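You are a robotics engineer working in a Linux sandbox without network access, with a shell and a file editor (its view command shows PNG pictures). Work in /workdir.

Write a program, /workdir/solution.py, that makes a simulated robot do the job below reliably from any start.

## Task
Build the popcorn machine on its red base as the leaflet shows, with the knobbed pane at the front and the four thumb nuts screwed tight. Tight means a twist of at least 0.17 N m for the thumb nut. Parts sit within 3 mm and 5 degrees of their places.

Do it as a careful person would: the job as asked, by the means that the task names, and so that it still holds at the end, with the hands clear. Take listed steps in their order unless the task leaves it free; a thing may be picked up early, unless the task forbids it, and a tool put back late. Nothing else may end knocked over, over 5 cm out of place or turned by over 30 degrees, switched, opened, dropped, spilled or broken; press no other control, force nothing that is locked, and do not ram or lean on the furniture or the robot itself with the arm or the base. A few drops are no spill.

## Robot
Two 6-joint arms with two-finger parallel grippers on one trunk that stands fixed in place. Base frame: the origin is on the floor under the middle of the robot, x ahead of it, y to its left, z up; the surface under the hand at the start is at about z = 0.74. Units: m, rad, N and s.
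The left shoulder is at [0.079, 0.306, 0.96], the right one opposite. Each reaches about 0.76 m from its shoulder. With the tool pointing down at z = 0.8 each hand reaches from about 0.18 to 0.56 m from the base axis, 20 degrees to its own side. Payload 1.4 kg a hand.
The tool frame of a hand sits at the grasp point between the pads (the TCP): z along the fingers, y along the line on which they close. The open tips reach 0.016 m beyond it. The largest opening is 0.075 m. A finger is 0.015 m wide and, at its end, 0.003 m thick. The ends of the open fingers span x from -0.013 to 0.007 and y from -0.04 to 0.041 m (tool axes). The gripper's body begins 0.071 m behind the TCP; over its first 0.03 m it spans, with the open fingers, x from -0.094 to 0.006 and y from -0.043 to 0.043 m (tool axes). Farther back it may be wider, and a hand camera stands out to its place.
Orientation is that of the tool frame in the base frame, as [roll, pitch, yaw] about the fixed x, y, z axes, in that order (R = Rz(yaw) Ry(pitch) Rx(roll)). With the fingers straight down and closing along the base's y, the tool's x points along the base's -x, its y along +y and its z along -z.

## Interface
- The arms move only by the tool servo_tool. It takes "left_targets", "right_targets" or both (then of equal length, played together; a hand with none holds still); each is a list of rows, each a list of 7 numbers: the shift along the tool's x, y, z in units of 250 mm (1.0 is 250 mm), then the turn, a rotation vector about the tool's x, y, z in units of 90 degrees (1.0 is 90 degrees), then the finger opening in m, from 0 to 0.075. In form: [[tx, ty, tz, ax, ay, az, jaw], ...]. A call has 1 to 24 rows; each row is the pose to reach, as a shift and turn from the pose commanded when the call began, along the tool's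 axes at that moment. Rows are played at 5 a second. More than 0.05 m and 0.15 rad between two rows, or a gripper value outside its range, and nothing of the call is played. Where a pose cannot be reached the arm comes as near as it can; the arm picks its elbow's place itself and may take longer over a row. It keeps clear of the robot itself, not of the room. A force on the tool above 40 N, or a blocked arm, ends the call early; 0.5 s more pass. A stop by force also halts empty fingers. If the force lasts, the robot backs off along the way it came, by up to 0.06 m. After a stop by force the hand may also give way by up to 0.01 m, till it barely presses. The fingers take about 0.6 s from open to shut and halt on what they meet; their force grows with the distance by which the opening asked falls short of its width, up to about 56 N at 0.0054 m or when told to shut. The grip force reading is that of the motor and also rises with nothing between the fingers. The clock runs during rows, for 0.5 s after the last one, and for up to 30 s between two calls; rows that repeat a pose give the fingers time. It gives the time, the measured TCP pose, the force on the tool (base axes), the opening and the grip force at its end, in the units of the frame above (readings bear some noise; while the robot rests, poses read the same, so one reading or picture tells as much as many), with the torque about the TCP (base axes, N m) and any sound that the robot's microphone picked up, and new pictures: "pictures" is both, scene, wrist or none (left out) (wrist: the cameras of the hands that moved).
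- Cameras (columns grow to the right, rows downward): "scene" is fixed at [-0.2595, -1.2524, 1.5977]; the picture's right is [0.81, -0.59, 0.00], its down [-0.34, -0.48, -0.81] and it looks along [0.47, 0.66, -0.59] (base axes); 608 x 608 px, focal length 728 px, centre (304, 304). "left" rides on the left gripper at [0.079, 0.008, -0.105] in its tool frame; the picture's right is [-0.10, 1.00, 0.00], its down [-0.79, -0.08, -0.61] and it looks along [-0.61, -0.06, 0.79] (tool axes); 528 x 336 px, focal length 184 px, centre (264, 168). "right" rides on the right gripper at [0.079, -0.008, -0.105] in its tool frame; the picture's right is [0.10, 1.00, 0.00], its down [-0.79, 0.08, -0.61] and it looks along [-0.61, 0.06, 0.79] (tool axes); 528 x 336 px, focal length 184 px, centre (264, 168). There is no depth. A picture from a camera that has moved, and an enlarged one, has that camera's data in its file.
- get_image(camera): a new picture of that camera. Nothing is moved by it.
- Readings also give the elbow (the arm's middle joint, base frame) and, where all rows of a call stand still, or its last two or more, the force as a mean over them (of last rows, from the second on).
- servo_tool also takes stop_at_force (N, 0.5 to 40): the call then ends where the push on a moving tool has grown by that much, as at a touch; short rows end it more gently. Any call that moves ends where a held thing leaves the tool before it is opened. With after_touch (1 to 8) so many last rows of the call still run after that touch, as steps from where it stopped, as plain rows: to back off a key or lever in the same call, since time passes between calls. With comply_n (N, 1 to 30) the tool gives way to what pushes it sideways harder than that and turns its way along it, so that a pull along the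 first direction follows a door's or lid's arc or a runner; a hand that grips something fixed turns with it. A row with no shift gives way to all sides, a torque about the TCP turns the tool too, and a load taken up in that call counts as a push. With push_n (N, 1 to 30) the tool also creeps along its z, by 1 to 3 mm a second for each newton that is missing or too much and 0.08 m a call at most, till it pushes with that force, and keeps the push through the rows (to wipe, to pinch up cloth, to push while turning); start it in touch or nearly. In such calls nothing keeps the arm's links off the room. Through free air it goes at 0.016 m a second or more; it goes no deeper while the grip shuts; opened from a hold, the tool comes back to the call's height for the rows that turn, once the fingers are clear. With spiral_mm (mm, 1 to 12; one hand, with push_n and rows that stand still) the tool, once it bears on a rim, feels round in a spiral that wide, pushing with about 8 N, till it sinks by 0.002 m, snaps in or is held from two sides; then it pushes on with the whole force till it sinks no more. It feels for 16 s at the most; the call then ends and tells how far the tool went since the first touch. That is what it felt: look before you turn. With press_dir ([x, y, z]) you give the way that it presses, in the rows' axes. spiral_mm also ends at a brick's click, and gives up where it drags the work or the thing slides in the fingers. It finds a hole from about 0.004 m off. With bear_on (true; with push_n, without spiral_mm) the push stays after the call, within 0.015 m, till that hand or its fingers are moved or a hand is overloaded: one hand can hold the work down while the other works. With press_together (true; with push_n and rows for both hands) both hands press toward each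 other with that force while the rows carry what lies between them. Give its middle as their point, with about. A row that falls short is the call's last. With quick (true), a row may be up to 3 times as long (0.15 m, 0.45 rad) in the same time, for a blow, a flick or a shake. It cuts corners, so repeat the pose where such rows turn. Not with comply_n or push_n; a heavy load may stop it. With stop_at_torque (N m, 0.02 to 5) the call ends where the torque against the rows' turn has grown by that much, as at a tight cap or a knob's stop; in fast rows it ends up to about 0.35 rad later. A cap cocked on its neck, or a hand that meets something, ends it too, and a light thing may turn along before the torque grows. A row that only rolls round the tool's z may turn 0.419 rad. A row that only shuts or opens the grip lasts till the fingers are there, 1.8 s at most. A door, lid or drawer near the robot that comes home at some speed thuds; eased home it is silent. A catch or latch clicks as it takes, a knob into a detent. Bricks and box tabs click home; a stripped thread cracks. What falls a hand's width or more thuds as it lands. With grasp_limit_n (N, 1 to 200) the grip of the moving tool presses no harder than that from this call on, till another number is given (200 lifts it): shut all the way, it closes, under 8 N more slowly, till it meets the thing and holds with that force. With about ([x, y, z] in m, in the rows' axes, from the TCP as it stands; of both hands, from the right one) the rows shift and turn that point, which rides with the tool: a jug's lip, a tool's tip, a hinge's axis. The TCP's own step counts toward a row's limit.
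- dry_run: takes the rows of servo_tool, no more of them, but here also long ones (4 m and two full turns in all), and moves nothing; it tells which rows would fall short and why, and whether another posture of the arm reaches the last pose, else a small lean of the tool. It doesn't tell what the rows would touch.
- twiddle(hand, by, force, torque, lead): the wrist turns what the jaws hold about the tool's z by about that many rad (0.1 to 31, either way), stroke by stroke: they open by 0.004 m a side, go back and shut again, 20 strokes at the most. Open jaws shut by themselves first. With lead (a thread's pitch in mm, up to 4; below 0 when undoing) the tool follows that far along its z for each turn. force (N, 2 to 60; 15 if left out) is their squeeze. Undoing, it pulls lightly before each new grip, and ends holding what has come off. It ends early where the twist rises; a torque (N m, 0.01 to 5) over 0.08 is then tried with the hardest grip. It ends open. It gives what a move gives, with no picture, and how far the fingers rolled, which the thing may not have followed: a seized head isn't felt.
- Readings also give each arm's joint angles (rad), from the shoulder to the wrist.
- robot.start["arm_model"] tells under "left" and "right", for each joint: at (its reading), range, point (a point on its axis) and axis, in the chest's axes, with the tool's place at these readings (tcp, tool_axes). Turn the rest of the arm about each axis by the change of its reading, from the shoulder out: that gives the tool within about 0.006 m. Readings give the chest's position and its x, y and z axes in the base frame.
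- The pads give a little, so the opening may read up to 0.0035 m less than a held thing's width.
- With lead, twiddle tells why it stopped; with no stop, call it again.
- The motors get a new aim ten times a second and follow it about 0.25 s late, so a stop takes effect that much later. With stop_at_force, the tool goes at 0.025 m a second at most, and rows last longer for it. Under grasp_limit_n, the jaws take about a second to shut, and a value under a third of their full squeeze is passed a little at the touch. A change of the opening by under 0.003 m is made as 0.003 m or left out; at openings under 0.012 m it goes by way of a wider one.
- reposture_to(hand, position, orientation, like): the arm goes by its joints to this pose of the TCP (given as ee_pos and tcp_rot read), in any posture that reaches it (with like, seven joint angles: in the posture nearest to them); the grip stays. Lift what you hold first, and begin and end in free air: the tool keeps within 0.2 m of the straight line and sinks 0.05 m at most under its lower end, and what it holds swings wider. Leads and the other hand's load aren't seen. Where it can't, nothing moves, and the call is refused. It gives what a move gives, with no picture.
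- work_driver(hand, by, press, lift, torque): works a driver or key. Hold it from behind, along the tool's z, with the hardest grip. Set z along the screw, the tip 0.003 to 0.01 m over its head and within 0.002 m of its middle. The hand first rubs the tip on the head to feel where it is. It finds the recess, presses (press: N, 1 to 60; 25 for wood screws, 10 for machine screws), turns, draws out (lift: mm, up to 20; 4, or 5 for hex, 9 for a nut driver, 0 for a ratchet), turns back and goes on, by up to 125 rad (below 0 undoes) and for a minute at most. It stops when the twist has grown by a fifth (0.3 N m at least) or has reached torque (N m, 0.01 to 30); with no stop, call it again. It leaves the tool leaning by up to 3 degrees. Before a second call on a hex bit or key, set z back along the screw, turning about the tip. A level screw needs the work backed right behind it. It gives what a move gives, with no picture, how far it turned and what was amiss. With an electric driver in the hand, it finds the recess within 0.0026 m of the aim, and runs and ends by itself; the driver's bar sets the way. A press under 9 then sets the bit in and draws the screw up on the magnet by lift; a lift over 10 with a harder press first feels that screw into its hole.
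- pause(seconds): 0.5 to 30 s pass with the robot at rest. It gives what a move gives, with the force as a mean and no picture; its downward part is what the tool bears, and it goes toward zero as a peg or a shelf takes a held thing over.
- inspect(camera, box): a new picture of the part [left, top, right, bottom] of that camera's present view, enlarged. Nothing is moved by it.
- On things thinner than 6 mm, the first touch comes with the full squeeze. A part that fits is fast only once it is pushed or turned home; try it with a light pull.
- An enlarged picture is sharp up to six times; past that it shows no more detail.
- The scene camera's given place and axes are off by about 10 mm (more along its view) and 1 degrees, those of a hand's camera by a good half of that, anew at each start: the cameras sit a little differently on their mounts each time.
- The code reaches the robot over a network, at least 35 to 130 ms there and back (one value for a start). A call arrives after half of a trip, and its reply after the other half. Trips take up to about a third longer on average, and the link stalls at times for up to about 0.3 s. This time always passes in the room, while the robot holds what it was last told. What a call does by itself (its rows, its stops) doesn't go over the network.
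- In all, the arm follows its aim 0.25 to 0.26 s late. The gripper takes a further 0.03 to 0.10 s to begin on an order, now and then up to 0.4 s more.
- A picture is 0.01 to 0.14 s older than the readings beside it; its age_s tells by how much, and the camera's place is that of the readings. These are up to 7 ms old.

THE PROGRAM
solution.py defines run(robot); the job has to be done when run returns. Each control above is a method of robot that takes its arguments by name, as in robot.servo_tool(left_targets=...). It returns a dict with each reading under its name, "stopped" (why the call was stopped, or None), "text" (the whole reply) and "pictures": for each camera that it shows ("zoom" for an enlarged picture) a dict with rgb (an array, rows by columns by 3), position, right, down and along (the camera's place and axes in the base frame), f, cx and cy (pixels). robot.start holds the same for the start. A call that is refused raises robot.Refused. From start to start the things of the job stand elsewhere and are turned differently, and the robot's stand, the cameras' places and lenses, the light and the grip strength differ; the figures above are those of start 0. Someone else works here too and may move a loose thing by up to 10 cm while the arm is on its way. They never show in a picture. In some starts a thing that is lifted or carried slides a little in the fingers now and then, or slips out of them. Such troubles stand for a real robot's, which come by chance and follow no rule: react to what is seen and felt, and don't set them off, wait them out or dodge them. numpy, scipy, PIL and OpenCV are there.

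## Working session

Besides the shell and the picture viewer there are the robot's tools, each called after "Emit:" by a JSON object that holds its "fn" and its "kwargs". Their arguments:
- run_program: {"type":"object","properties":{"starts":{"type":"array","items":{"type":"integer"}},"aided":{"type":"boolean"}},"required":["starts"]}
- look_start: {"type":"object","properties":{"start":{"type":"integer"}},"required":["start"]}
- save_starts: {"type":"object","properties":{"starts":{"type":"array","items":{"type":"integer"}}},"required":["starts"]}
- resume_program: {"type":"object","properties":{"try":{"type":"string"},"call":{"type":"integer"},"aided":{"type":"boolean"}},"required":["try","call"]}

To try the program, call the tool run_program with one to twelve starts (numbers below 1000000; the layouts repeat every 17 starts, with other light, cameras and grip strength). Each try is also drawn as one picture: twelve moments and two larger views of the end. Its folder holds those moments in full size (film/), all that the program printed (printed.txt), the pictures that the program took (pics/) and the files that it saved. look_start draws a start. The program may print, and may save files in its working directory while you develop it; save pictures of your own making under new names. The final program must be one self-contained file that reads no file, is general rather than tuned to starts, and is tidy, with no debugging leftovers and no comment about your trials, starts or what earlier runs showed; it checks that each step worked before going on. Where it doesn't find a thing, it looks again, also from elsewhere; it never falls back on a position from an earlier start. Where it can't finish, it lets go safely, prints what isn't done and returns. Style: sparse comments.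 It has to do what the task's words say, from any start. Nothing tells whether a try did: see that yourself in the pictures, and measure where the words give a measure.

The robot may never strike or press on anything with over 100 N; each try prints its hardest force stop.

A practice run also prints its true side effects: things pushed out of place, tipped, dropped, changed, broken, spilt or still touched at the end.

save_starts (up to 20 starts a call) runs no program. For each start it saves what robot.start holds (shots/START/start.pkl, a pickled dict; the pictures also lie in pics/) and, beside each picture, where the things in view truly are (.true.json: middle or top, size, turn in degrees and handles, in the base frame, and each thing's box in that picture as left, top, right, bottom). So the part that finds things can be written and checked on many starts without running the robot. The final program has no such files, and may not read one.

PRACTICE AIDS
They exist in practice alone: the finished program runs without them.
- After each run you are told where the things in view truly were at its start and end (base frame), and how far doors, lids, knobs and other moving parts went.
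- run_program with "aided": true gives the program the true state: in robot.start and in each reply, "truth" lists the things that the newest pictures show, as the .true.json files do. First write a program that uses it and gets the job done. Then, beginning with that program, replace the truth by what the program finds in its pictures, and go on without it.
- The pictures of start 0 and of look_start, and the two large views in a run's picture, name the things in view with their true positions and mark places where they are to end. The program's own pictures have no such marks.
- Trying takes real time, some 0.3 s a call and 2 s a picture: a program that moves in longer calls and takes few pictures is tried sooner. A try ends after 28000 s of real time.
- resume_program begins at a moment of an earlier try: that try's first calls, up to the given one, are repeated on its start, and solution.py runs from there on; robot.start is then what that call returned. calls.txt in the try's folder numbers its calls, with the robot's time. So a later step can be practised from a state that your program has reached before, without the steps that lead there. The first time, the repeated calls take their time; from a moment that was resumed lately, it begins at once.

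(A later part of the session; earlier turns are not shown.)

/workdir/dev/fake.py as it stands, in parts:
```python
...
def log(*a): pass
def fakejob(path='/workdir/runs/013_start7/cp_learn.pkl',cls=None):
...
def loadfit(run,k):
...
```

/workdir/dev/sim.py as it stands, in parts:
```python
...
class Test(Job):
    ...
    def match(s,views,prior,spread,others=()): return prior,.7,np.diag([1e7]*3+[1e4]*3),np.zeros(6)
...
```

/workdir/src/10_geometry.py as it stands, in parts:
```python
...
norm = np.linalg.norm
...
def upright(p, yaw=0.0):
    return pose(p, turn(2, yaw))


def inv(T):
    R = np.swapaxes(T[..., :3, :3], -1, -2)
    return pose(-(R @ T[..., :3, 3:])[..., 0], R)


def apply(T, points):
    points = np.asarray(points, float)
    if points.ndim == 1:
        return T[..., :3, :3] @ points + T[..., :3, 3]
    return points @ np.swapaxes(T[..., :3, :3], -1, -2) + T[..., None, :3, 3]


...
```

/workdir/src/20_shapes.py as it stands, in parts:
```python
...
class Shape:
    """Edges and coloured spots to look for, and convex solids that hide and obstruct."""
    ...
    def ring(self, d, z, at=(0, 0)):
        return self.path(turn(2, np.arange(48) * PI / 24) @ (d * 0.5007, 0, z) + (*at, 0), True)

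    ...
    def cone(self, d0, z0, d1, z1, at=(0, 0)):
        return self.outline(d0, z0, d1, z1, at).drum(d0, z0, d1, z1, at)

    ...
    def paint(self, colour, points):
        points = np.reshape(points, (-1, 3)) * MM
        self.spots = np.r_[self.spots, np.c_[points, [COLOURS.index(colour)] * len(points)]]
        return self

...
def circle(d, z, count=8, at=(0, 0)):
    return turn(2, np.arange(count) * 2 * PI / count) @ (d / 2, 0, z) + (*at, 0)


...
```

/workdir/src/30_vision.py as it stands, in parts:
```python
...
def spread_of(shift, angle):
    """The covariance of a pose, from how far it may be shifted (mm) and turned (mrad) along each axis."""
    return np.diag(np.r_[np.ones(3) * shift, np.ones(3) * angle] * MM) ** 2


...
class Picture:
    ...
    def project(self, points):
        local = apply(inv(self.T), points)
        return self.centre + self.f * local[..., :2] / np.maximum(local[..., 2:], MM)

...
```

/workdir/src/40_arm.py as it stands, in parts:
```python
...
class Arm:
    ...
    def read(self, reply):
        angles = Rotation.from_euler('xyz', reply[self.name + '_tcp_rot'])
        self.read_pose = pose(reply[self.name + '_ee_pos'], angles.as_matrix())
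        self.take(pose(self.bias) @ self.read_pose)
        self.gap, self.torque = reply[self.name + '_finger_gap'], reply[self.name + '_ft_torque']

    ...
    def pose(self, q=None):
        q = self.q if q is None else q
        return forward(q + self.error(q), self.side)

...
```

```bash
cd /workdir && sed -n 1,14p src/20_shapes.py && sed -n 160,210p src/20_shapes.py && cat src/50_world.py && cat dev/w_mix.py && cat dev/harness.py
```

```text
# ---------------------------------------------------------------- shapes (sizes in mm)

class Shape:
    """Edges and coloured spots to look for, and convex solids that hide and obstruct."""

    def __init__(self, period=0.0):
        self.period = period
        self.lines = np.zeros((0, 2, 3))
        self.cones = np.zeros((0, 6))
        self.spots = np.zeros((0, 4))
        self.solids = np.zeros((0, 14, 4))
        self.opaque = np.zeros(0, bool)
        self.hull = np.zeros((0, 3))

        shape.path([(9 - a / 2, i * b / 2, z), (a / 2 - 9, i * b / 2, z)])
    for at in SOCKETS:
        shape.ring(hole, t, at)
    shape.box(ha, hb, t, h, (0, hy)).rect(sa, sb, h, (0, hy)).paint('gold', grid((-45, -15, 15, 45), (hy - 5, hy + 5), [h]).T)
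    return shape.paint('red', grid((-85, -45, 45, 85), (-75, -45, 45, 75), [t]).T)


def post_shape(a=20, h=157, groove=4.3, deep=5, top=174, stud=6):
    face = Shape()
    edge = [(a / 2, groove / 2), (a / 2, a / 2), (groove / 2, a / 2)]
    for x, y in edge:
        face.path([(x, y, 0), (x, y, h)])
    face.path([(*p, h) for p in [(a / 2 - deep, groove / 2)] + edge + [(groove / 2, a / 2 - deep)]])
    face.path([(*p, 0) for p in edge]).paint('gold', grid([a / 2], (-6, 6), (60, 100, 140)).T)
    shape = Shape(PI / 2).block(a, a, 0, h).cone(stud, h, stud, top - 2).ring(stud - 2, top)
    for k in range(4):
        shape.add(face, upright((0, 0, 0), k * PI / 2))
    return shape.paint('gold', circle(18, h, 4) @ turn(2, PI / 4))


def pane_shape(a, knob=False, t=3, h=129):
    shape = Shape(2 * PI if knob else PI).block(a, t, 0, h, opaque=False)
    for z0, z1 in ((0, 12), (16, 18.2)):
        shape.box(a, t, z0, z1).box(a, t, h - z1, h - z0)
    for x, y in CORNERS * (a / 2, t / 2):
        shape.path([(x, y, 18.2), (x, y, h - 18.2)])
    if knob:
        shape.block(16, 12, 55, 75, (0, -7.5))
    shape.hull = grid(np.linspace(-a / 2, a / 2, 6), (-t / 2, t / 2), np.linspace(0, h, 6)).T * MM
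    return shape.paint('red', grid(np.linspace(1 - a / 2, a / 2 - 1, 6), [0], [6, h - 6, h]).T)


def sign_shape(a=110, t=4, h=62):
    return Shape(2 * PI).box(a, t, 0, h).paint('gold', grid((-45, -15, 15, 45), [0], [h - 4]).T)


def nut_shape(d=24.6, z0=4, z1=14.3, collar=17, h=17.8):
    shape = Shape().cone(d, z0, d, z1).ring(d, z0).ring(d, z1).cone(collar, 0, collar, z0).ring(collar, 0)
    return shape.drum(d, z1, 10, h - 0.5).paint('gold', circle(14, h - 1, 6)).paint('gold', circle(d, 9))


def cup_shape(d=40.5, h=42, inner=36, flange=53.2, f0=18.3, f1=21):
    shape = Shape().cone(d - 1, f1, d, h).ring(d, h).ring(inner, h).cone(flange, f0, flange, f1).ring(flange, f0).ring(flange, f1)
    return shape.drum(d - 3, 0, d - 1, f0).paint('cream', circle(38, h)).paint('cream', circle(d, 32))


def pane_rack(a=165, b=232, h=27, y=97):
    return Shape(2 * PI).box(a, b, 0, h, (0, y))


def post_rack(a=44, b=230, h=26, y=0):
# ---------------------------------------------------------------- things and free paths

class Thing:
    """A part, whose pose is kept relative to what carries it: the table, a hand or the base."""

    def __init__(self, name, shape, T, carrier=None):
        self.name, self.shape, self.carrier, self.local = name, shape, carrier, T
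        self.kind, self.grip, self.goal, self.home = None, None, None, T
        self.fitted = self.dropped = False

    def pose(self):
        return self.local if self.carrier is None else self.carrier.pose() @ self.local

    def put(self, T, carrier=None):
        self.carrier, self.local = carrier, T if carrier is None else inv(carrier.pose()) @ T

    def points(self, margin=0.0):
        return (apply(self.pose(), self.shape.hull)[:, None] + np.r_[np.eye(3), -np.eye(3)] * margin).reshape(-1, 3)

    def distance(self, points, T=None, within=0.1):
        local = apply(inv(self.pose() if T is None else T), points.reshape(-1, 3))
        hull = self.shape.hull
        out = norm(np.maximum(np.maximum(hull.min(0) - local, local - hull.max(0)), 0), axis=1)
        near = out < within
        out[near] = np.maximum(self.shape.distance(local[near]), np.where(out[near] > 0, out[near], -1))
        return out.reshape(points.shape[:-1])


BODY = [Thing('crossbar', Shape().block(310, 860, 760, 852), np.eye(4)), Thing('mast', Shape().drum(70, 852, 70, 1600, (-40, 0)), np.eye(4))]
BODY += [Thing('shoulder', Shape().drum(110, 852, 110, 1010, (60, 300 * side)), np.eye(4)) for side in (-1, 1)]
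ARM_BALLS = [(1, (0, 0, z), 0.05) for z in (0, .07, .14, .2, .264)]
ARM_BALLS += [(2, (-.06, 0, z), 0.04) for z in (0, .06, .12, .18, .245)] + [(3, (0, 0, .074), 0.048)]


def arm_balls(q, side, jaw):
    """Centres and radii of spheres that fill the arm; the hand's come first."""
    F, hand = frames(q, side), hand_balls(jaw, side)
    links = np.stack([apply(F[link], at) for link, at, _ in ARM_BALLS], -2)
    return np.concatenate([apply(F[6], hand[:, :3]), links], -2), np.r_[hand[:, 3], [r for _, _, r in ARM_BALLS]]


class World:
    def __init__(self, robot):
        self.left, self.right = Arm(robot, 'left'), Arm(robot, 'right')
        self.table, self.things, self.mates, self.doubt = 0.74, [], [], 0.0
        self.random = np.random.default_rng(0)

    def other(self, arm):
        return self.left if arm is self.right else self.right

    def clearance(self, arm, q, jaw, skip=(), load=None, partner=True, extra=()):
        """Least distance from the arm, and from a load (thing, pose in the tool), to everything else."""
        q = np.atleast_2d(q)
        true = q + arm.error(q)
        centres, radii = arm_balls(true, arm.side, jaw)
        own = np.arange(len(radii)) >= len(radii) - len(ARM_BALLS)
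        if load:
            points = apply(forward(true, arm.side) @ load[1], load[0].shape.hull)
            centres = np.concatenate([centres, points], 1)
            radii, own = np.r_[radii, np.zeros(points.shape[1])], np.r_[own, np.zeros(points.shape[1], bool)]
            skip = (*skip, load[0])
        least = (centres[..., 2] - radii).min(1) - self.table
        for part in BODY:
            least = np.minimum(least, (part.distance(centres[:, ~own]) - (radii + 0.012 * (radii != CAMERA * MM))[~own]).min(1))
        for thing in (*self.things, *extra):
            if thing not in skip:
                least = np.minimum(least, (thing.distance(centres) - radii).min(1))
        return np.minimum(least, self.apart(arm, centres, radii + 0.018 * own, self.other(arm).q) - 0.005) if partner else least

    def apart(self, arm, centres, radii, q):
        """How far sets of spheres are from the other arm at these joint angles."""
        other, least = self.other(arm), np.full(len(centres), 0.15)
        theirs, sizes = arm_balls(q + other.error(q), other.side, other.gap)
        sizes[-len(ARM_BALLS):] += 0.018
        near = norm(centres[:, ::4, None] - theirs[::4], axis=-1).min((1, 2)) < 0.3
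        least[near] = (norm(centres[near, :, None] - theirs, axis=-1) - radii[:, None] - sizes).min((1, 2), initial=1)
        return least

    def route(self, arm, goal, margin=0.025):
        """Joint waypoints to the goal through free air, by growing a tree from either end."""
        load, jaw, draw = arm.held and (arm.held, arm.held.local), max(arm.gap, arm.jaw), self.random
        ends = np.array([arm.q, goal])
        at_ends = self.clearance(arm, ends, jaw, load=load)

        def span(a, b):
            return norm((a - b) * (0.45, 0.4, 0.35, 0.22, 0.18, 0.13), axis=-1)

        def advance(a, b):
            """The share of the way from a to b that is free."""
            shares = np.linspace(0, 1, 3 + int(span(a, b) / 0.012))
            for stride in (4, 1):
                q = a + shares[::stride, None] * (b - a)
                need = np.minimum(margin, (at_ends - 0.002 + 6 * margin * span(q[:, None], ends)).min(1))
                blocked = np.flatnonzero(self.clearance(arm, q, jaw, load=load) < need)
                shares = shares[:max(blocked[0] * stride - 1, 1)] if len(blocked) else shares
            return shares[-1]

        def grow(tree, target):
            path = min(tree, key=lambda path: span(path[-1], target))
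            share = advance(path[-1], target)
            if share == 1 or share * span(path[-1], target) > 0.02:
                tree.append(path + [path[-1] + share * (target - path[-1])])
            return share == 1

        trees = [[arm.q]], [[goal]]
        if advance(*ends) == 1:
            return [goal]
        for k in range(160):
            mine, scatter = trees[k % 2], min(0.1 + k / 120, 0.6)
            if k % 4 < 2:
                lift, back = ((0, 0.05), (0.06, 0), (0.04, 0.04), (0.12, 0), (0, 0.1), (0.12, 0.05))[k // 4 % 6]
                T = arm.pose(mine[draw.integers(len(mine))][-1])
                target = arm.joints(pose(lift * Z) @ T @ pose(-back * Z))[0]
            else:
                target = arm.q + draw.random() * (goal - arm.q) + scatter * draw.normal((0, -1, 0, -1, 0, 0))
            grow(mine, target.clip(np.maximum(LOW + 0.06, (-9, -9, 0.5, -9, -9, -9)), HIGH - 0.06))
            if grow(trees[1 - k % 2], mine[-1][-1]):
                rest, path = trees[0][-1] + trees[1][-1][-2::-1], []
                while len(rest) > 1:
                    rest = next((rest[j:] for j in range(len(rest) - 1, 1, -1) if advance(rest[0], rest[j]) == 1), rest[1:])
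                    path.append(rest[0])
                return path
        if margin > 0.008:
            return self.route(arm, goal, margin / 2)
        raise Trouble('no free way for the %s arm' % arm.name)

    def travel(self, arm, goal):
        if not arm.in_step and self.clearance(arm, arm.q, arm.gap, load=arm.held and (arm.held, arm.held.local))[0] > 0.02:
            arm.resync()
        if not arm.glide(self.route(arm, goal), 0.7 if arm.held else 1.0):
            raise Trouble('the %s arm was stopped on its way' % arm.name)

    def screens(self, arm, *things):
        """What may hide these things from the arm's camera, apart from its own hand."""
        out = [(other.shape, other.pose(), 0.001) for other in self.things if other not in things and len(other.shape.lines)]
        return out + [(hand_solids(self.other(arm).gap), self.other(arm).pose(), 0.003)]

    def views(self, shape, pictures, *things):
        return [(shape, picture, hand_screen(picture, 0.0015) + self.screens(picture.arm, *things)) for picture in pictures]


START=int(os.getcwd().split('start')[-1])
def check(job,robot,tag):
    try:
        tr=scene(robot,'after_%s'%tag)
        b=[t for t in tr if 'machine base' in t['name']]
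        if not b: return
        B=upright(np.array(b[0]['centre']),np.radians(b[0]['yaw']))
        log('TRUTH',tag,[(TN.get(t['name'],t['name']),(apply(inv(B),np.array(t['centre']))*1000+(0,-3,2)).round().tolist(),t.get('tilt')) for t in tr if t is not b[0] and norm(np.array(t['centre'][:2])-B[:2,3])<.13 and t['centre'][2]>.79])
    except Exception: log(traceback.format_exc())
def clock(robot): return 'wall %.0f cpu %.0f sim %.0f'%(time.time()-T0,time.process_time(),robot.last['time'])
SETS={}
def body(job,robot):
    log('START',time.strftime('%X'))
    if not job.things: job.learn();save(job,'learn')
    order=MODES.get(START,range(20));gen=job.steps();steps=[next(gen) for _ in range(5)]
    for k in order:
        if k>=5 and len(steps)==5: log('DRAG',clock(robot));steps+=list(gen);save(job,'drag')
        if k=='x': continue
        step=steps[k]
        if k in(6,7,8) and START in PAIR:
            ps=sorted(steps[6:9],key=lambda s:s[1][0]!=steps[5][1][0]);step=ps[k-6]
        if step[0]=='nut' and not job.named('roof')[0].fitted: step=('nut',(*steps[5][1][:2],138),0,9)
        log('STEP',k,step,clock(robot));globals().update(SETS.get((START,k),{}))
        try: job.step(*step)
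        except Trouble as t:
            log('GAVE UP',k,t);job.withdraw()
            if step[0] in('post','roof'): break
        save(job,'%d'%k);check(job,robot,k)
    job.withdraw();log('END',clock(robot))
run=guarded(None,body)


# ================================================================ development harness (not part of the program)
import pickle,os,time,sys,traceback
np.set_printoptions(precision=1,suppress=True,linewidth=220)
_log=open('log.txt','w',buffering=1)
def log(*a): print('[%d]'%Spy.n,*a,file=_log)
T0=time.time()
class Spy:
    n=0
    def __init__(s,r): s.r=r;s.start=r.start;s.Refused=r.Refused;s.last=r.start
    def __getattr__(s,name):
        def call(**kw):
            Spy.n+=1
            if time.time()-T0>LIMIT*60: raise TimeoutError('wall limit')
            try: out=getattr(s.r,name)(**kw)
            except s.Refused as e: log('REFUSED',name,e);raise
            odd={k:v for k,v in out.items() if v is not None and not k.startswith(('left_','right_','chest')) and 'joints allow' not in k and 'it has an f' not in k+str(v) and k not in('text','time','pictures','truth') and k not in('camera','stops so far','taken') and not k.startswith('stopped in')}
            if odd: log('  !',name,str(odd)[:300])
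            if 'right_ee_pos' in out: s.last=out
            return out
        return call
os.makedirs('fits',exist_ok=True);FITS=dict(on=True,k=0)
def seen(views,T,prior,score):
    import types;thing=types.SimpleNamespace(name=next((n for n,k in KINDS.items() if k.shape is views[0][0]),'frame')+'/'+views[0][1].arm.name[0])
    FITS['k']+=1;name='%04d_%d'%(Spy.n,FITS['k']);ims=[]
    log('   fit',name,thing.name,'%.2f'%score,'%.2f'%colour_match(views[0],T),diff(T,prior)*1000)
    if not FITS['on']: return
    for shape,p,screens in views:
        im=p.rgb.copy()
        for u,v in edge_points(shape,T,p,screens,6)[1]: cv2.circle(im,(int(u*16),int(v*16)),9,(0,255,255),-1,cv2.LINE_AA,4)
        ims.append(im[::-1,::-1,::-1])
    cv2.imwrite('fits/%s.jpg'%name,np.hstack(ims))
    pickle.dump((thing.name,T,prior,score,[(p.rgb,p.f,p.centre,p.T,p.tool,p.jaw,p.arm.grey,[(s.solids,s.opaque,T,g) for s,T,g in sc]) for _,p,sc in views]),open('fits/%s.pkl'%name,'wb'))
def save(job,tag):
    def ref(c): return None if c is None else ('arm',c.name) if isinstance(c,Arm) else ('thing',job.things.index(c))
    things=[dict({k:v for k,v in vars(t).items() if k not in('shape','kind','carrier')},carrier=ref(t.carrier),shape=None if t.kind else vars(t.shape)) for t in job.things]
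    arms={a.name:dict({k:v for k,v in vars(a).items() if k not in('robot','held')},held=ref(a.held)) for a in(job.left,job.right)}
    rest={k:v for k,v in vars(job).items() if k not in('things','left','right','body','base','robot','mates')}
    pickle.dump((Spy.n,things,arms,rest,job.left.robot.start),open('cp_%s.pkl'%tag,'wb'));log('CHECKPOINT',tag,'time %.0f'%job.left.robot.last['time'])
def restore(cls,robot,path):
    n,things,arms,rest,start=pickle.load(open(path,'rb'));Spy.n=n;robot.start=start;job=cls(robot);vars(job).update(rest)
    for d in things:
        t=Thing(d['name'],None,None);vars(t).update(d);job.things.append(t)
        if d['shape'] is None: t.kind=KINDS[t.name];t.shape=t.kind.shape
        else: t.kind=None;t.shape=Shape();vars(t.shape).update(d['shape'])
    def deref(c): return c and(getattr(job,c[1]) if c[0]=='arm' else job.things[c[1]])
    for t in job.things: t.carrier=deref(t.carrier)
    for k,d in arms.items(): a=getattr(job,k);vars(a).update(d);a.held=deref(a.held)
    job.base=job.named('base')[0];return job
TN={'popcorn machine base':'base','steel pan':'pan','heater ring':'heater','popping pot':'pot','brass stirrer':'stirrer','popping pot lid':'lid','corner post':'post','serving pane':'knobbed pane','machine roof':'roof','popcorn sign':'sign','kernel cup':'cup','thumb nut':'nut'}
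def truth(robot,cameras=('scene',),raw=False):
    out=[]
    for c in cameras: out+=robot.get_image(camera=c).get('truth') or []
    if raw: log(out)
    return out
def shot(name,*pics): cv2.imwrite(name+'.png',np.hstack([p.rgb[::-1,::-1,::-1] for p in pics]))
def guarded(path,body):
    def run(robot):
        robot=Spy(robot);job=restore(Job,robot,'/workdir/runs/'+path) if path else Job(robot)
        try: body(job,robot)
        except Exception: log(traceback.format_exc())
    return run
def scene(robot,name):
    r=robot.get_image(camera='scene');cv2.imwrite('%s.jpg'%name,r['pictures']['scene']['rgb'][...,::-1]);return r.get('truth') or []
def where_from(job):
    tb=traceback.extract_tb(sys.exc_info()[2]);scene(job.left.robot,'trouble_%04d'%Spy.n);save(job,'trouble_%04d'%Spy.n)
    return '>'.join(f.name for f in tb)+':%d'%tb[-1].lineno
def probe(job,nut,goal):
    try:
        nut.local=pose((*nut.local[:2,3],min(nut.local[2,3],.146)));job.sight(nut);log('  PROBE',diff(nut.local,goal)[:3]*1000)
    except Trouble as t: log('  PROBE',t)
```

```bash
cd /workdir && cp -r src src_bak7 && cat dev/ed.py && cat dev/fake.py | head -60 && sed -n 60,186p src/30_vision.py
```

```text
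def sub(f,a,b):
    import glob
    f=glob.glob('/workdir/src/%s*'%f)[0] if '/' not in f else f
    s=open(f).read();assert s.count(a)==1,(f,a,s.count(a));open(f,'w').write(s.replace(a,b))
def cut(f,a,b,new):
    """replace from the start of a up to the start of b"""
    import glob
    f=glob.glob('/workdir/src/%s*'%f)[0] if '/' not in f else f
    s=open(f).read();assert s.count(a)==1,(f,a,s.count(a));i=s.index(a);j=s.index(b,i+1) if b else len(s);open(f,'w').write(s[:i]+new+s[j:])
exec(open('/workdir/dev/load.py').read())
import time,types
def log(*a): pass
def fakejob(path='/workdir/runs/013_start7/cp_learn.pkl',cls=None):
    n,things,arms,rest,start=pickle.load(open(path,'rb'));robot=types.SimpleNamespace(start=start);job=(cls or Job)(robot);vars(job).update(rest)
    for d in things:
        t=Thing(d['name'],None,None);vars(t).update(d);job.things.append(t)
        if d['shape'] is None: t.kind=KINDS[t.name];t.shape=t.kind.shape
        else: t.kind=None;t.shape=Shape();vars(t.shape).update(d['shape'])
    def deref(c): return c and(getattr(job,c[1]) if c[0]=='arm' else job.things[c[1]])
    for t in job.things: t.carrier=deref(t.carrier)
    for k,d in arms.items(): a=getattr(job,k);vars(a).update(d);a.held=deref(a.held)
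    job.base=job.named('base')[0];return job
from lay import layout
NAMES={'popcorn machine base':'base','steel pan':'pan','heater ring':'heater','popping pot':'pot','brass stirrer':'stirrer','popping pot lid':'lid','corner post':'post','serving pane':'knobbed pane','machine roof':'roof','popcorn sign':'sign','kernel cup':'cup'}
def fakeworld(k):
    job=fakejob();job.things=[];job.table=.74
    for a in(job.left,job.right): a.offset=a.offset*0
    for t in layout(k):
        n=NAMES.get(t['name'],t['name']);c=t['centre'];yaw=np.radians(t['yaw'])
        if n=='sign':
            R=upright((c[0],c[1],.74),yaw)
            for (name,rack,_,slots),T in zip(RACKS,(R,upright((c[0]+.1,c[1]+.155,.74),yaw))):
                job.things.append(Thing(name,rack,T))
                for kind,at in slots: job.add(kind,T@pose(np.array(at)*MM))
            job.table_edge=c[0]-.138
        elif n in KINDS and 'pane' not in n and n!='post': job.add(n,upright((c[0],c[1],.74+KINDS[n].floor+.002*(n=='roof')),yaw))
    job.base=job.named('base')[0];return job
def loadfit(run,k):
    f=sorted(glob.glob('/workdir/runs/%s*/fits/*_%s.pkl'%(run,k)))[0];d=pickle.load(open(f,'rb'));name,T,prior,score,pics=d[:5];views=[]
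    shape=KINDS[name[:-2]].shape if name[:-2] in KINDS else KINDS['base'].shape
    for rgb,fo,c,PT,tl,jaw,grey,sc in pics:
        p=Picture.__new__(Picture);p.rgb,p.f,p.centre,p.T,p.tool,p.jaw=rgb,fo,c,PT,tl,jaw;p.size=np.array(rgb.shape[1::-1]);p.smooth=cv2.GaussianBlur(rgb.astype(np.float32),(0,0),.7);p.arm=types.SimpleNamespace(grey=grey)
        scr=[]
        for so,op,ST,g in sc:
            s=Shape();s.solids,s.opaque=so,op;scr.append((s,ST,g))
        views.append((shape,p,scr))
    return name,T,prior,score,views
    share = ((marks - total[index]) / counts[index])[:, None]
    points = ends[index, 0] + share * (ends[index, 1] - ends[index, 0])
    seen = picture.shows(points, [(shape, T, -0.12 * MM), *screens])
    along = unit(along[index[seen]])
    return points[seen], picture.project(points[seen]), np.c_[-along[:, 1], along[:, 0]]


def edge_candidates(picture, pixels, normals, reach):
    """Offsets and strengths of the picture's edges across each model edge."""
    steps = np.arange(-reach - 1, reach + 2)
    across = pixels[:, None] + steps[:, None] * normals[:, None]
    along = np.c_[normals[:, 1], -normals[:, 0]][:, None]
    left, middle, right = (picture.sample(across + k * along) for k in (-1.5, 0, 1.5))
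    profile = (left + middle + right) / 3
    slope = norm(profile[:, 2:] - profile[:, :-2], axis=2) / 2
    askew = (norm(right - left, axis=2)[:, 2:-2] / 3 / (slope[:, 1:-1] + 1)) ** 2
    before, here, after = slope[:, :-2], slope[:, 1:-1], slope[:, 2:]
    peaks = np.where((here > before) & (here >= after), here, 0)
    offsets = steps[2:-2] + 0.5 * (before - after) / np.minimum(before + after - 2 * here, -1e-6)
    best = np.argsort(-peaks, 1)[:, :6]
    peaks, offsets, askew = (np.take_along_axis(a, best, 1) for a in (peaks, offsets, askew))
    return offsets.clip(-reach, reach), peaks ** 2 / (peaks ** 2 + 20) * (1 + peaks / 100) / (1 + 4 * askew)


def edge_jacobian(picture, T, points, normals):
    local = apply(inv(picture.T), points)
    depth = local[:, 2:]
    rate = np.c_[normals, -(normals * local[:, :2]).sum(1, keepdims=True) / depth] * picture.f / depth @ picture.T[:3, :3].T
    return np.c_[rate, np.cross(points - T[:3, 3], rate)]


def soft_match(misses, strengths, sigma):
    weights = strengths * np.exp(-0.5 * (misses / sigma) ** 2)
    total = weights.sum(1)
    return (weights * misses).sum(1) / (total + 1e-9), total / (total + 0.25) / (4 * max(sigma, 0.7) ** 2)


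def refine(views, T, prior, spread, reaches=(12, 5, 3)):
    """Fit a pose to the edges in views of (shape, picture, screens); gives pose, score and the edges' normal equations."""
    stiffness = np.linalg.inv(spread)
    for reach in reaches:
        found = []
        for shape, picture, screens in views:
            points, pixels, normals = edge_points(shape, T, picture, screens)
            if len(points):
                found.append((edge_jacobian(picture, T, points, normals), *edge_candidates(picture, pixels, normals, reach + 2)))
        if not found:
            return T, 0.0, np.zeros((6, 6)), np.zeros(6)
        J, offsets, strengths = map(np.concatenate, zip(*found))
        step, home = np.zeros(6), diff(prior, T)
        for sigma in np.geomspace(reach / 2, max(reach / 6, 0.6), 8):
            miss, weight = soft_match(offsets - (J @ step)[:, None], strengths, sigma)
            weight *= min(1, 80 / len(weight))
            information = J.T @ (J * weight[:, None])
            step += np.linalg.solve(information + stiffness, J.T @ (weight * miss) + stiffness @ (home - step))
        T = nudge(T, step)
    hits = (strengths.clip(0, 1) * np.exp(-0.5 * ((offsets - (J @ step)[:, None]) / 0.8) ** 2)).max(1)
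    # Each degree of freedom counts alike in the score, however few edges pin it down.
    share = np.linalg.det(np.linalg.solve(J.T @ J + 2 * stiffness, J.T @ (J * hits[:, None]) + 2 * stiffness * hits.mean()))
    return T, abs(share) ** (1 / 6) * len(hits) / (len(hits) + 5), information, stiffness @ diff(T, prior)


def edge_field(image, blur):
    """Edge directions as doubled angles, nearly free of contrast."""
    gx, gy = cv2.Sobel(image, -1, 1, 0) / 8, cv2.Sobel(image, -1, 0, 1) / 8
    xx, xy, yy = (gx * gx).sum(2), (gx * gy).sum(2), (gy * gy).sum(2)
    return cv2.GaussianBlur(np.dstack([xx - yy, 2 * xy]) / (xx + yy + 60)[..., None], (0, 0), blur)


def doubled(normals):
    return np.c_[normals[:, 0] ** 2 - normals[:, 1] ** 2, 2 * normals[:, 0] * normals[:, 1]].astype(np.float32)


def peaks_of(response, count, window):
    response = response.astype(np.float32)
    rows, columns = np.nonzero(response == cv2.dilate(response, np.ones((window, window))))
    best = np.argsort(-response[rows, columns])[:count]
    return np.c_[columns[best], rows[best]]


def shifted(view, T, spread, reach, count=3):
    """Poses near T at which the shape's edges, slid across the picture, fit best."""
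    shape, picture, screens = view
    points, pixels, normals = edge_points(shape, T, picture, screens)
    if len(points) < 8:
        return []
    field = np.pad(edge_field(picture.smooth, 2), ((reach, reach), (reach, reach), (0, 0)))
    side = 2 * reach + 1
    response = sum(field[v:v + side, u:u + side] @ n for (u, v), n in zip(pixels.round().astype(int), doubled(normals)))
    J = edge_jacobian(picture, T, points, normals)
    solve = np.linalg.solve(J.T @ J / len(J) + 4 * np.linalg.inv(spread), J.T @ normals / len(J))
    return [nudge(T, solve @ (peak - reach)) for peak in peaks_of(response, count, 7)]


def merit(result, prior, spread):
    step = diff(result[0], prior)
    return result[1] - 0.004 * step @ np.linalg.solve(spread, step)


def fit(views, prior, spread, reach=40):
    starts = shifted(views[0], prior, spread, reach) + [prior]
    return max((refine(views, T, prior, spread) for T in starts), key=lambda result: merit(result, prior, spread))


def colour_scores(picture, pixels):
    """How much the pixels look like each of COLOURS, judged against the table's grey."""
    r, g, b = np.moveaxis(np.log(picture.sample(pixels) / picture.arm.grey + 0.03), -1, 0)

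    def over(value, width=0.07):
        return 0.5 + 0.5 * np.tanh(value / width / 2)

    plain = over(0.3 - abs(r - g)) * over(0.38 - abs(g - b))
    return np.stack([over(r - g - 0.6), over(g - b - 0.5) * over(0.65 - r + g), over(-0.3 - np.maximum(r, g)),
                     over(g - 0.1) * over(0.3 - r + g) * over(0.6 - g + b), plain], -1)


def colour_match(view, T):
    shape, picture, screens = view
    points = apply(T, shape.spots[:, :3])
    seen = picture.shows(points, [(shape, T, -2.2 * MM), *screens])
    if not seen.any():
        return 0.5
    scores = colour_scores(picture, picture.project(points[seen])[None])[0]
    kinds = shape.spots[seen, 3].astype(int)
    return np.mean([scores[kinds == kind, kind].mean() for kind in set(kinds)])
```

```bash
cd /workdir && cat > dev/t46.py <<'E'
exec(open('/workdir/dev/fake.py').read())
np.set_printoptions(precision=1,suppress=True,linewidth=200)
def stud_shape(d=5.9, z=6.8, tip=3.9, h=8.4):
    shape = Shape().cone(d, -2, d, z).cone(d, z, tip, h).ring(tip, h)
    return shape.paint('steel', circle(d, 4)).paint('steel', circle(2, h, 4))
sh=stud_shape();job=fakejob();seen=lambda *a:0
rng=np.random.default_rng(1)
for s in (17,19,20,22):
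    run='031_start%d'%s;L=open('runs/%s/log.txt'%run).read().split('\n')
    for step in (14,15):
        i=next(i for i,l in enumerate(L) if 'STEP %d'%step in l)
        for cam in 'rl':
            k=next(l.split()[2] for l in L[i:] if ' post/'+cam in l).split('_')[1]
            n,T,prior,sc,views=loadfit(run,k);prior=upright(apply(T,(0,0,.165)));out=[]
            v=[(sh,p,scr) for _,p,scr in views]
            for vv in (v,v[::-1],v[1:]):
                rs=[job.match(vv,pose(rng.normal(0,(.0015,.0015,.0007)))@prior,spread_of((2.5,2.5,1.5),3)) for _ in range(4)]
                px=np.array([v[1][1].project(apply(r[0],(0,0,.008)))/v[1][1].f*apply(inv(v[1][1].T),prior[:3,3])[2]*1000 for r in rs if r])
                out.append('%d %.2f sd %.1f'%(len(px),np.mean([r[1] for r in rs if r] or 0),norm(px.std(0)) if len(px) else 0))
            print(s,step,cam,round(v[0][1].f),round(v[1][1].f),round(apply(inv(v[1][1].T),prior[:3,3])[2],2),out)
E
python dev/t46.py
```

```text
17 14 r 302 573 0.16 ['3 0.70 sd 0.0', '4 0.68 sd 0.0', '4 0.65 sd 0.0']
17 14 l 445 919 0.3 ['4 0.67 sd 0.0', '4 0.66 sd 0.1', '4 0.65 sd 0.0']
17 15 r 200 498 0.16 ['4 0.51 sd 0.0', '4 0.51 sd 0.0', '4 0.49 sd 0.0']
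17 15 l 431 919 0.31 ['4 0.62 sd 0.1', '4 0.61 sd 0.1', '4 0.57 sd 0.0']
19 14 r 303 527 0.16 ['0 0.00 sd 0.0', '0 0.00 sd 0.0', '0 0.00 sd 0.0']
19 14 l 411 919 0.31 ['3 0.62 sd 0.0', '4 0.61 sd 0.1', '4 0.59 sd 0.1']
19 15 r 270 475 0.15 ['4 0.53 sd 0.0', '4 0.51 sd 0.1', '3 0.43 sd 0.1']
19 15 l 277 882 0.3 ['4 0.63 sd 0.1', '4 0.61 sd 0.0', '4 0.60 sd 0.0']
20 14 r 306 510 0.15 ['4 0.67 sd 0.0', '4 0.69 sd 0.0', '4 0.63 sd 0.0']
20 14 l 438 919 0.32 ['4 0.63 sd 0.1', '4 0.58 sd 0.6', '4 0.61 sd 0.0']
20 15 r 267 522 0.15 ['4 0.61 sd 0.0', '4 0.60 sd 0.1', '4 0.50 sd 0.1']
20 15 l 309 919 0.32 ['4 0.52 sd 0.6', '4 0.58 sd 0.0', '4 0.57 sd 0.0']
22 14 r 308 539 0.14 ['4 0.76 sd 0.0', '4 0.77 sd 0.0', '4 0.70 sd 0.0']
22 14 l 380 919 0.3 ['4 0.68 sd 0.0', '4 0.68 sd 0.0', '4 0.64 sd 0.0']
22 15 r 184 474 0.15 ['4 0.64 sd 0.0', '4 0.67 sd 0.0', '4 0.64 sd 0.0']
22 15 l 418 919 0.31 ['4 0.65 sd 0.0', '4 0.65 sd 0.1', '4 0.66 sd 0.0']
```

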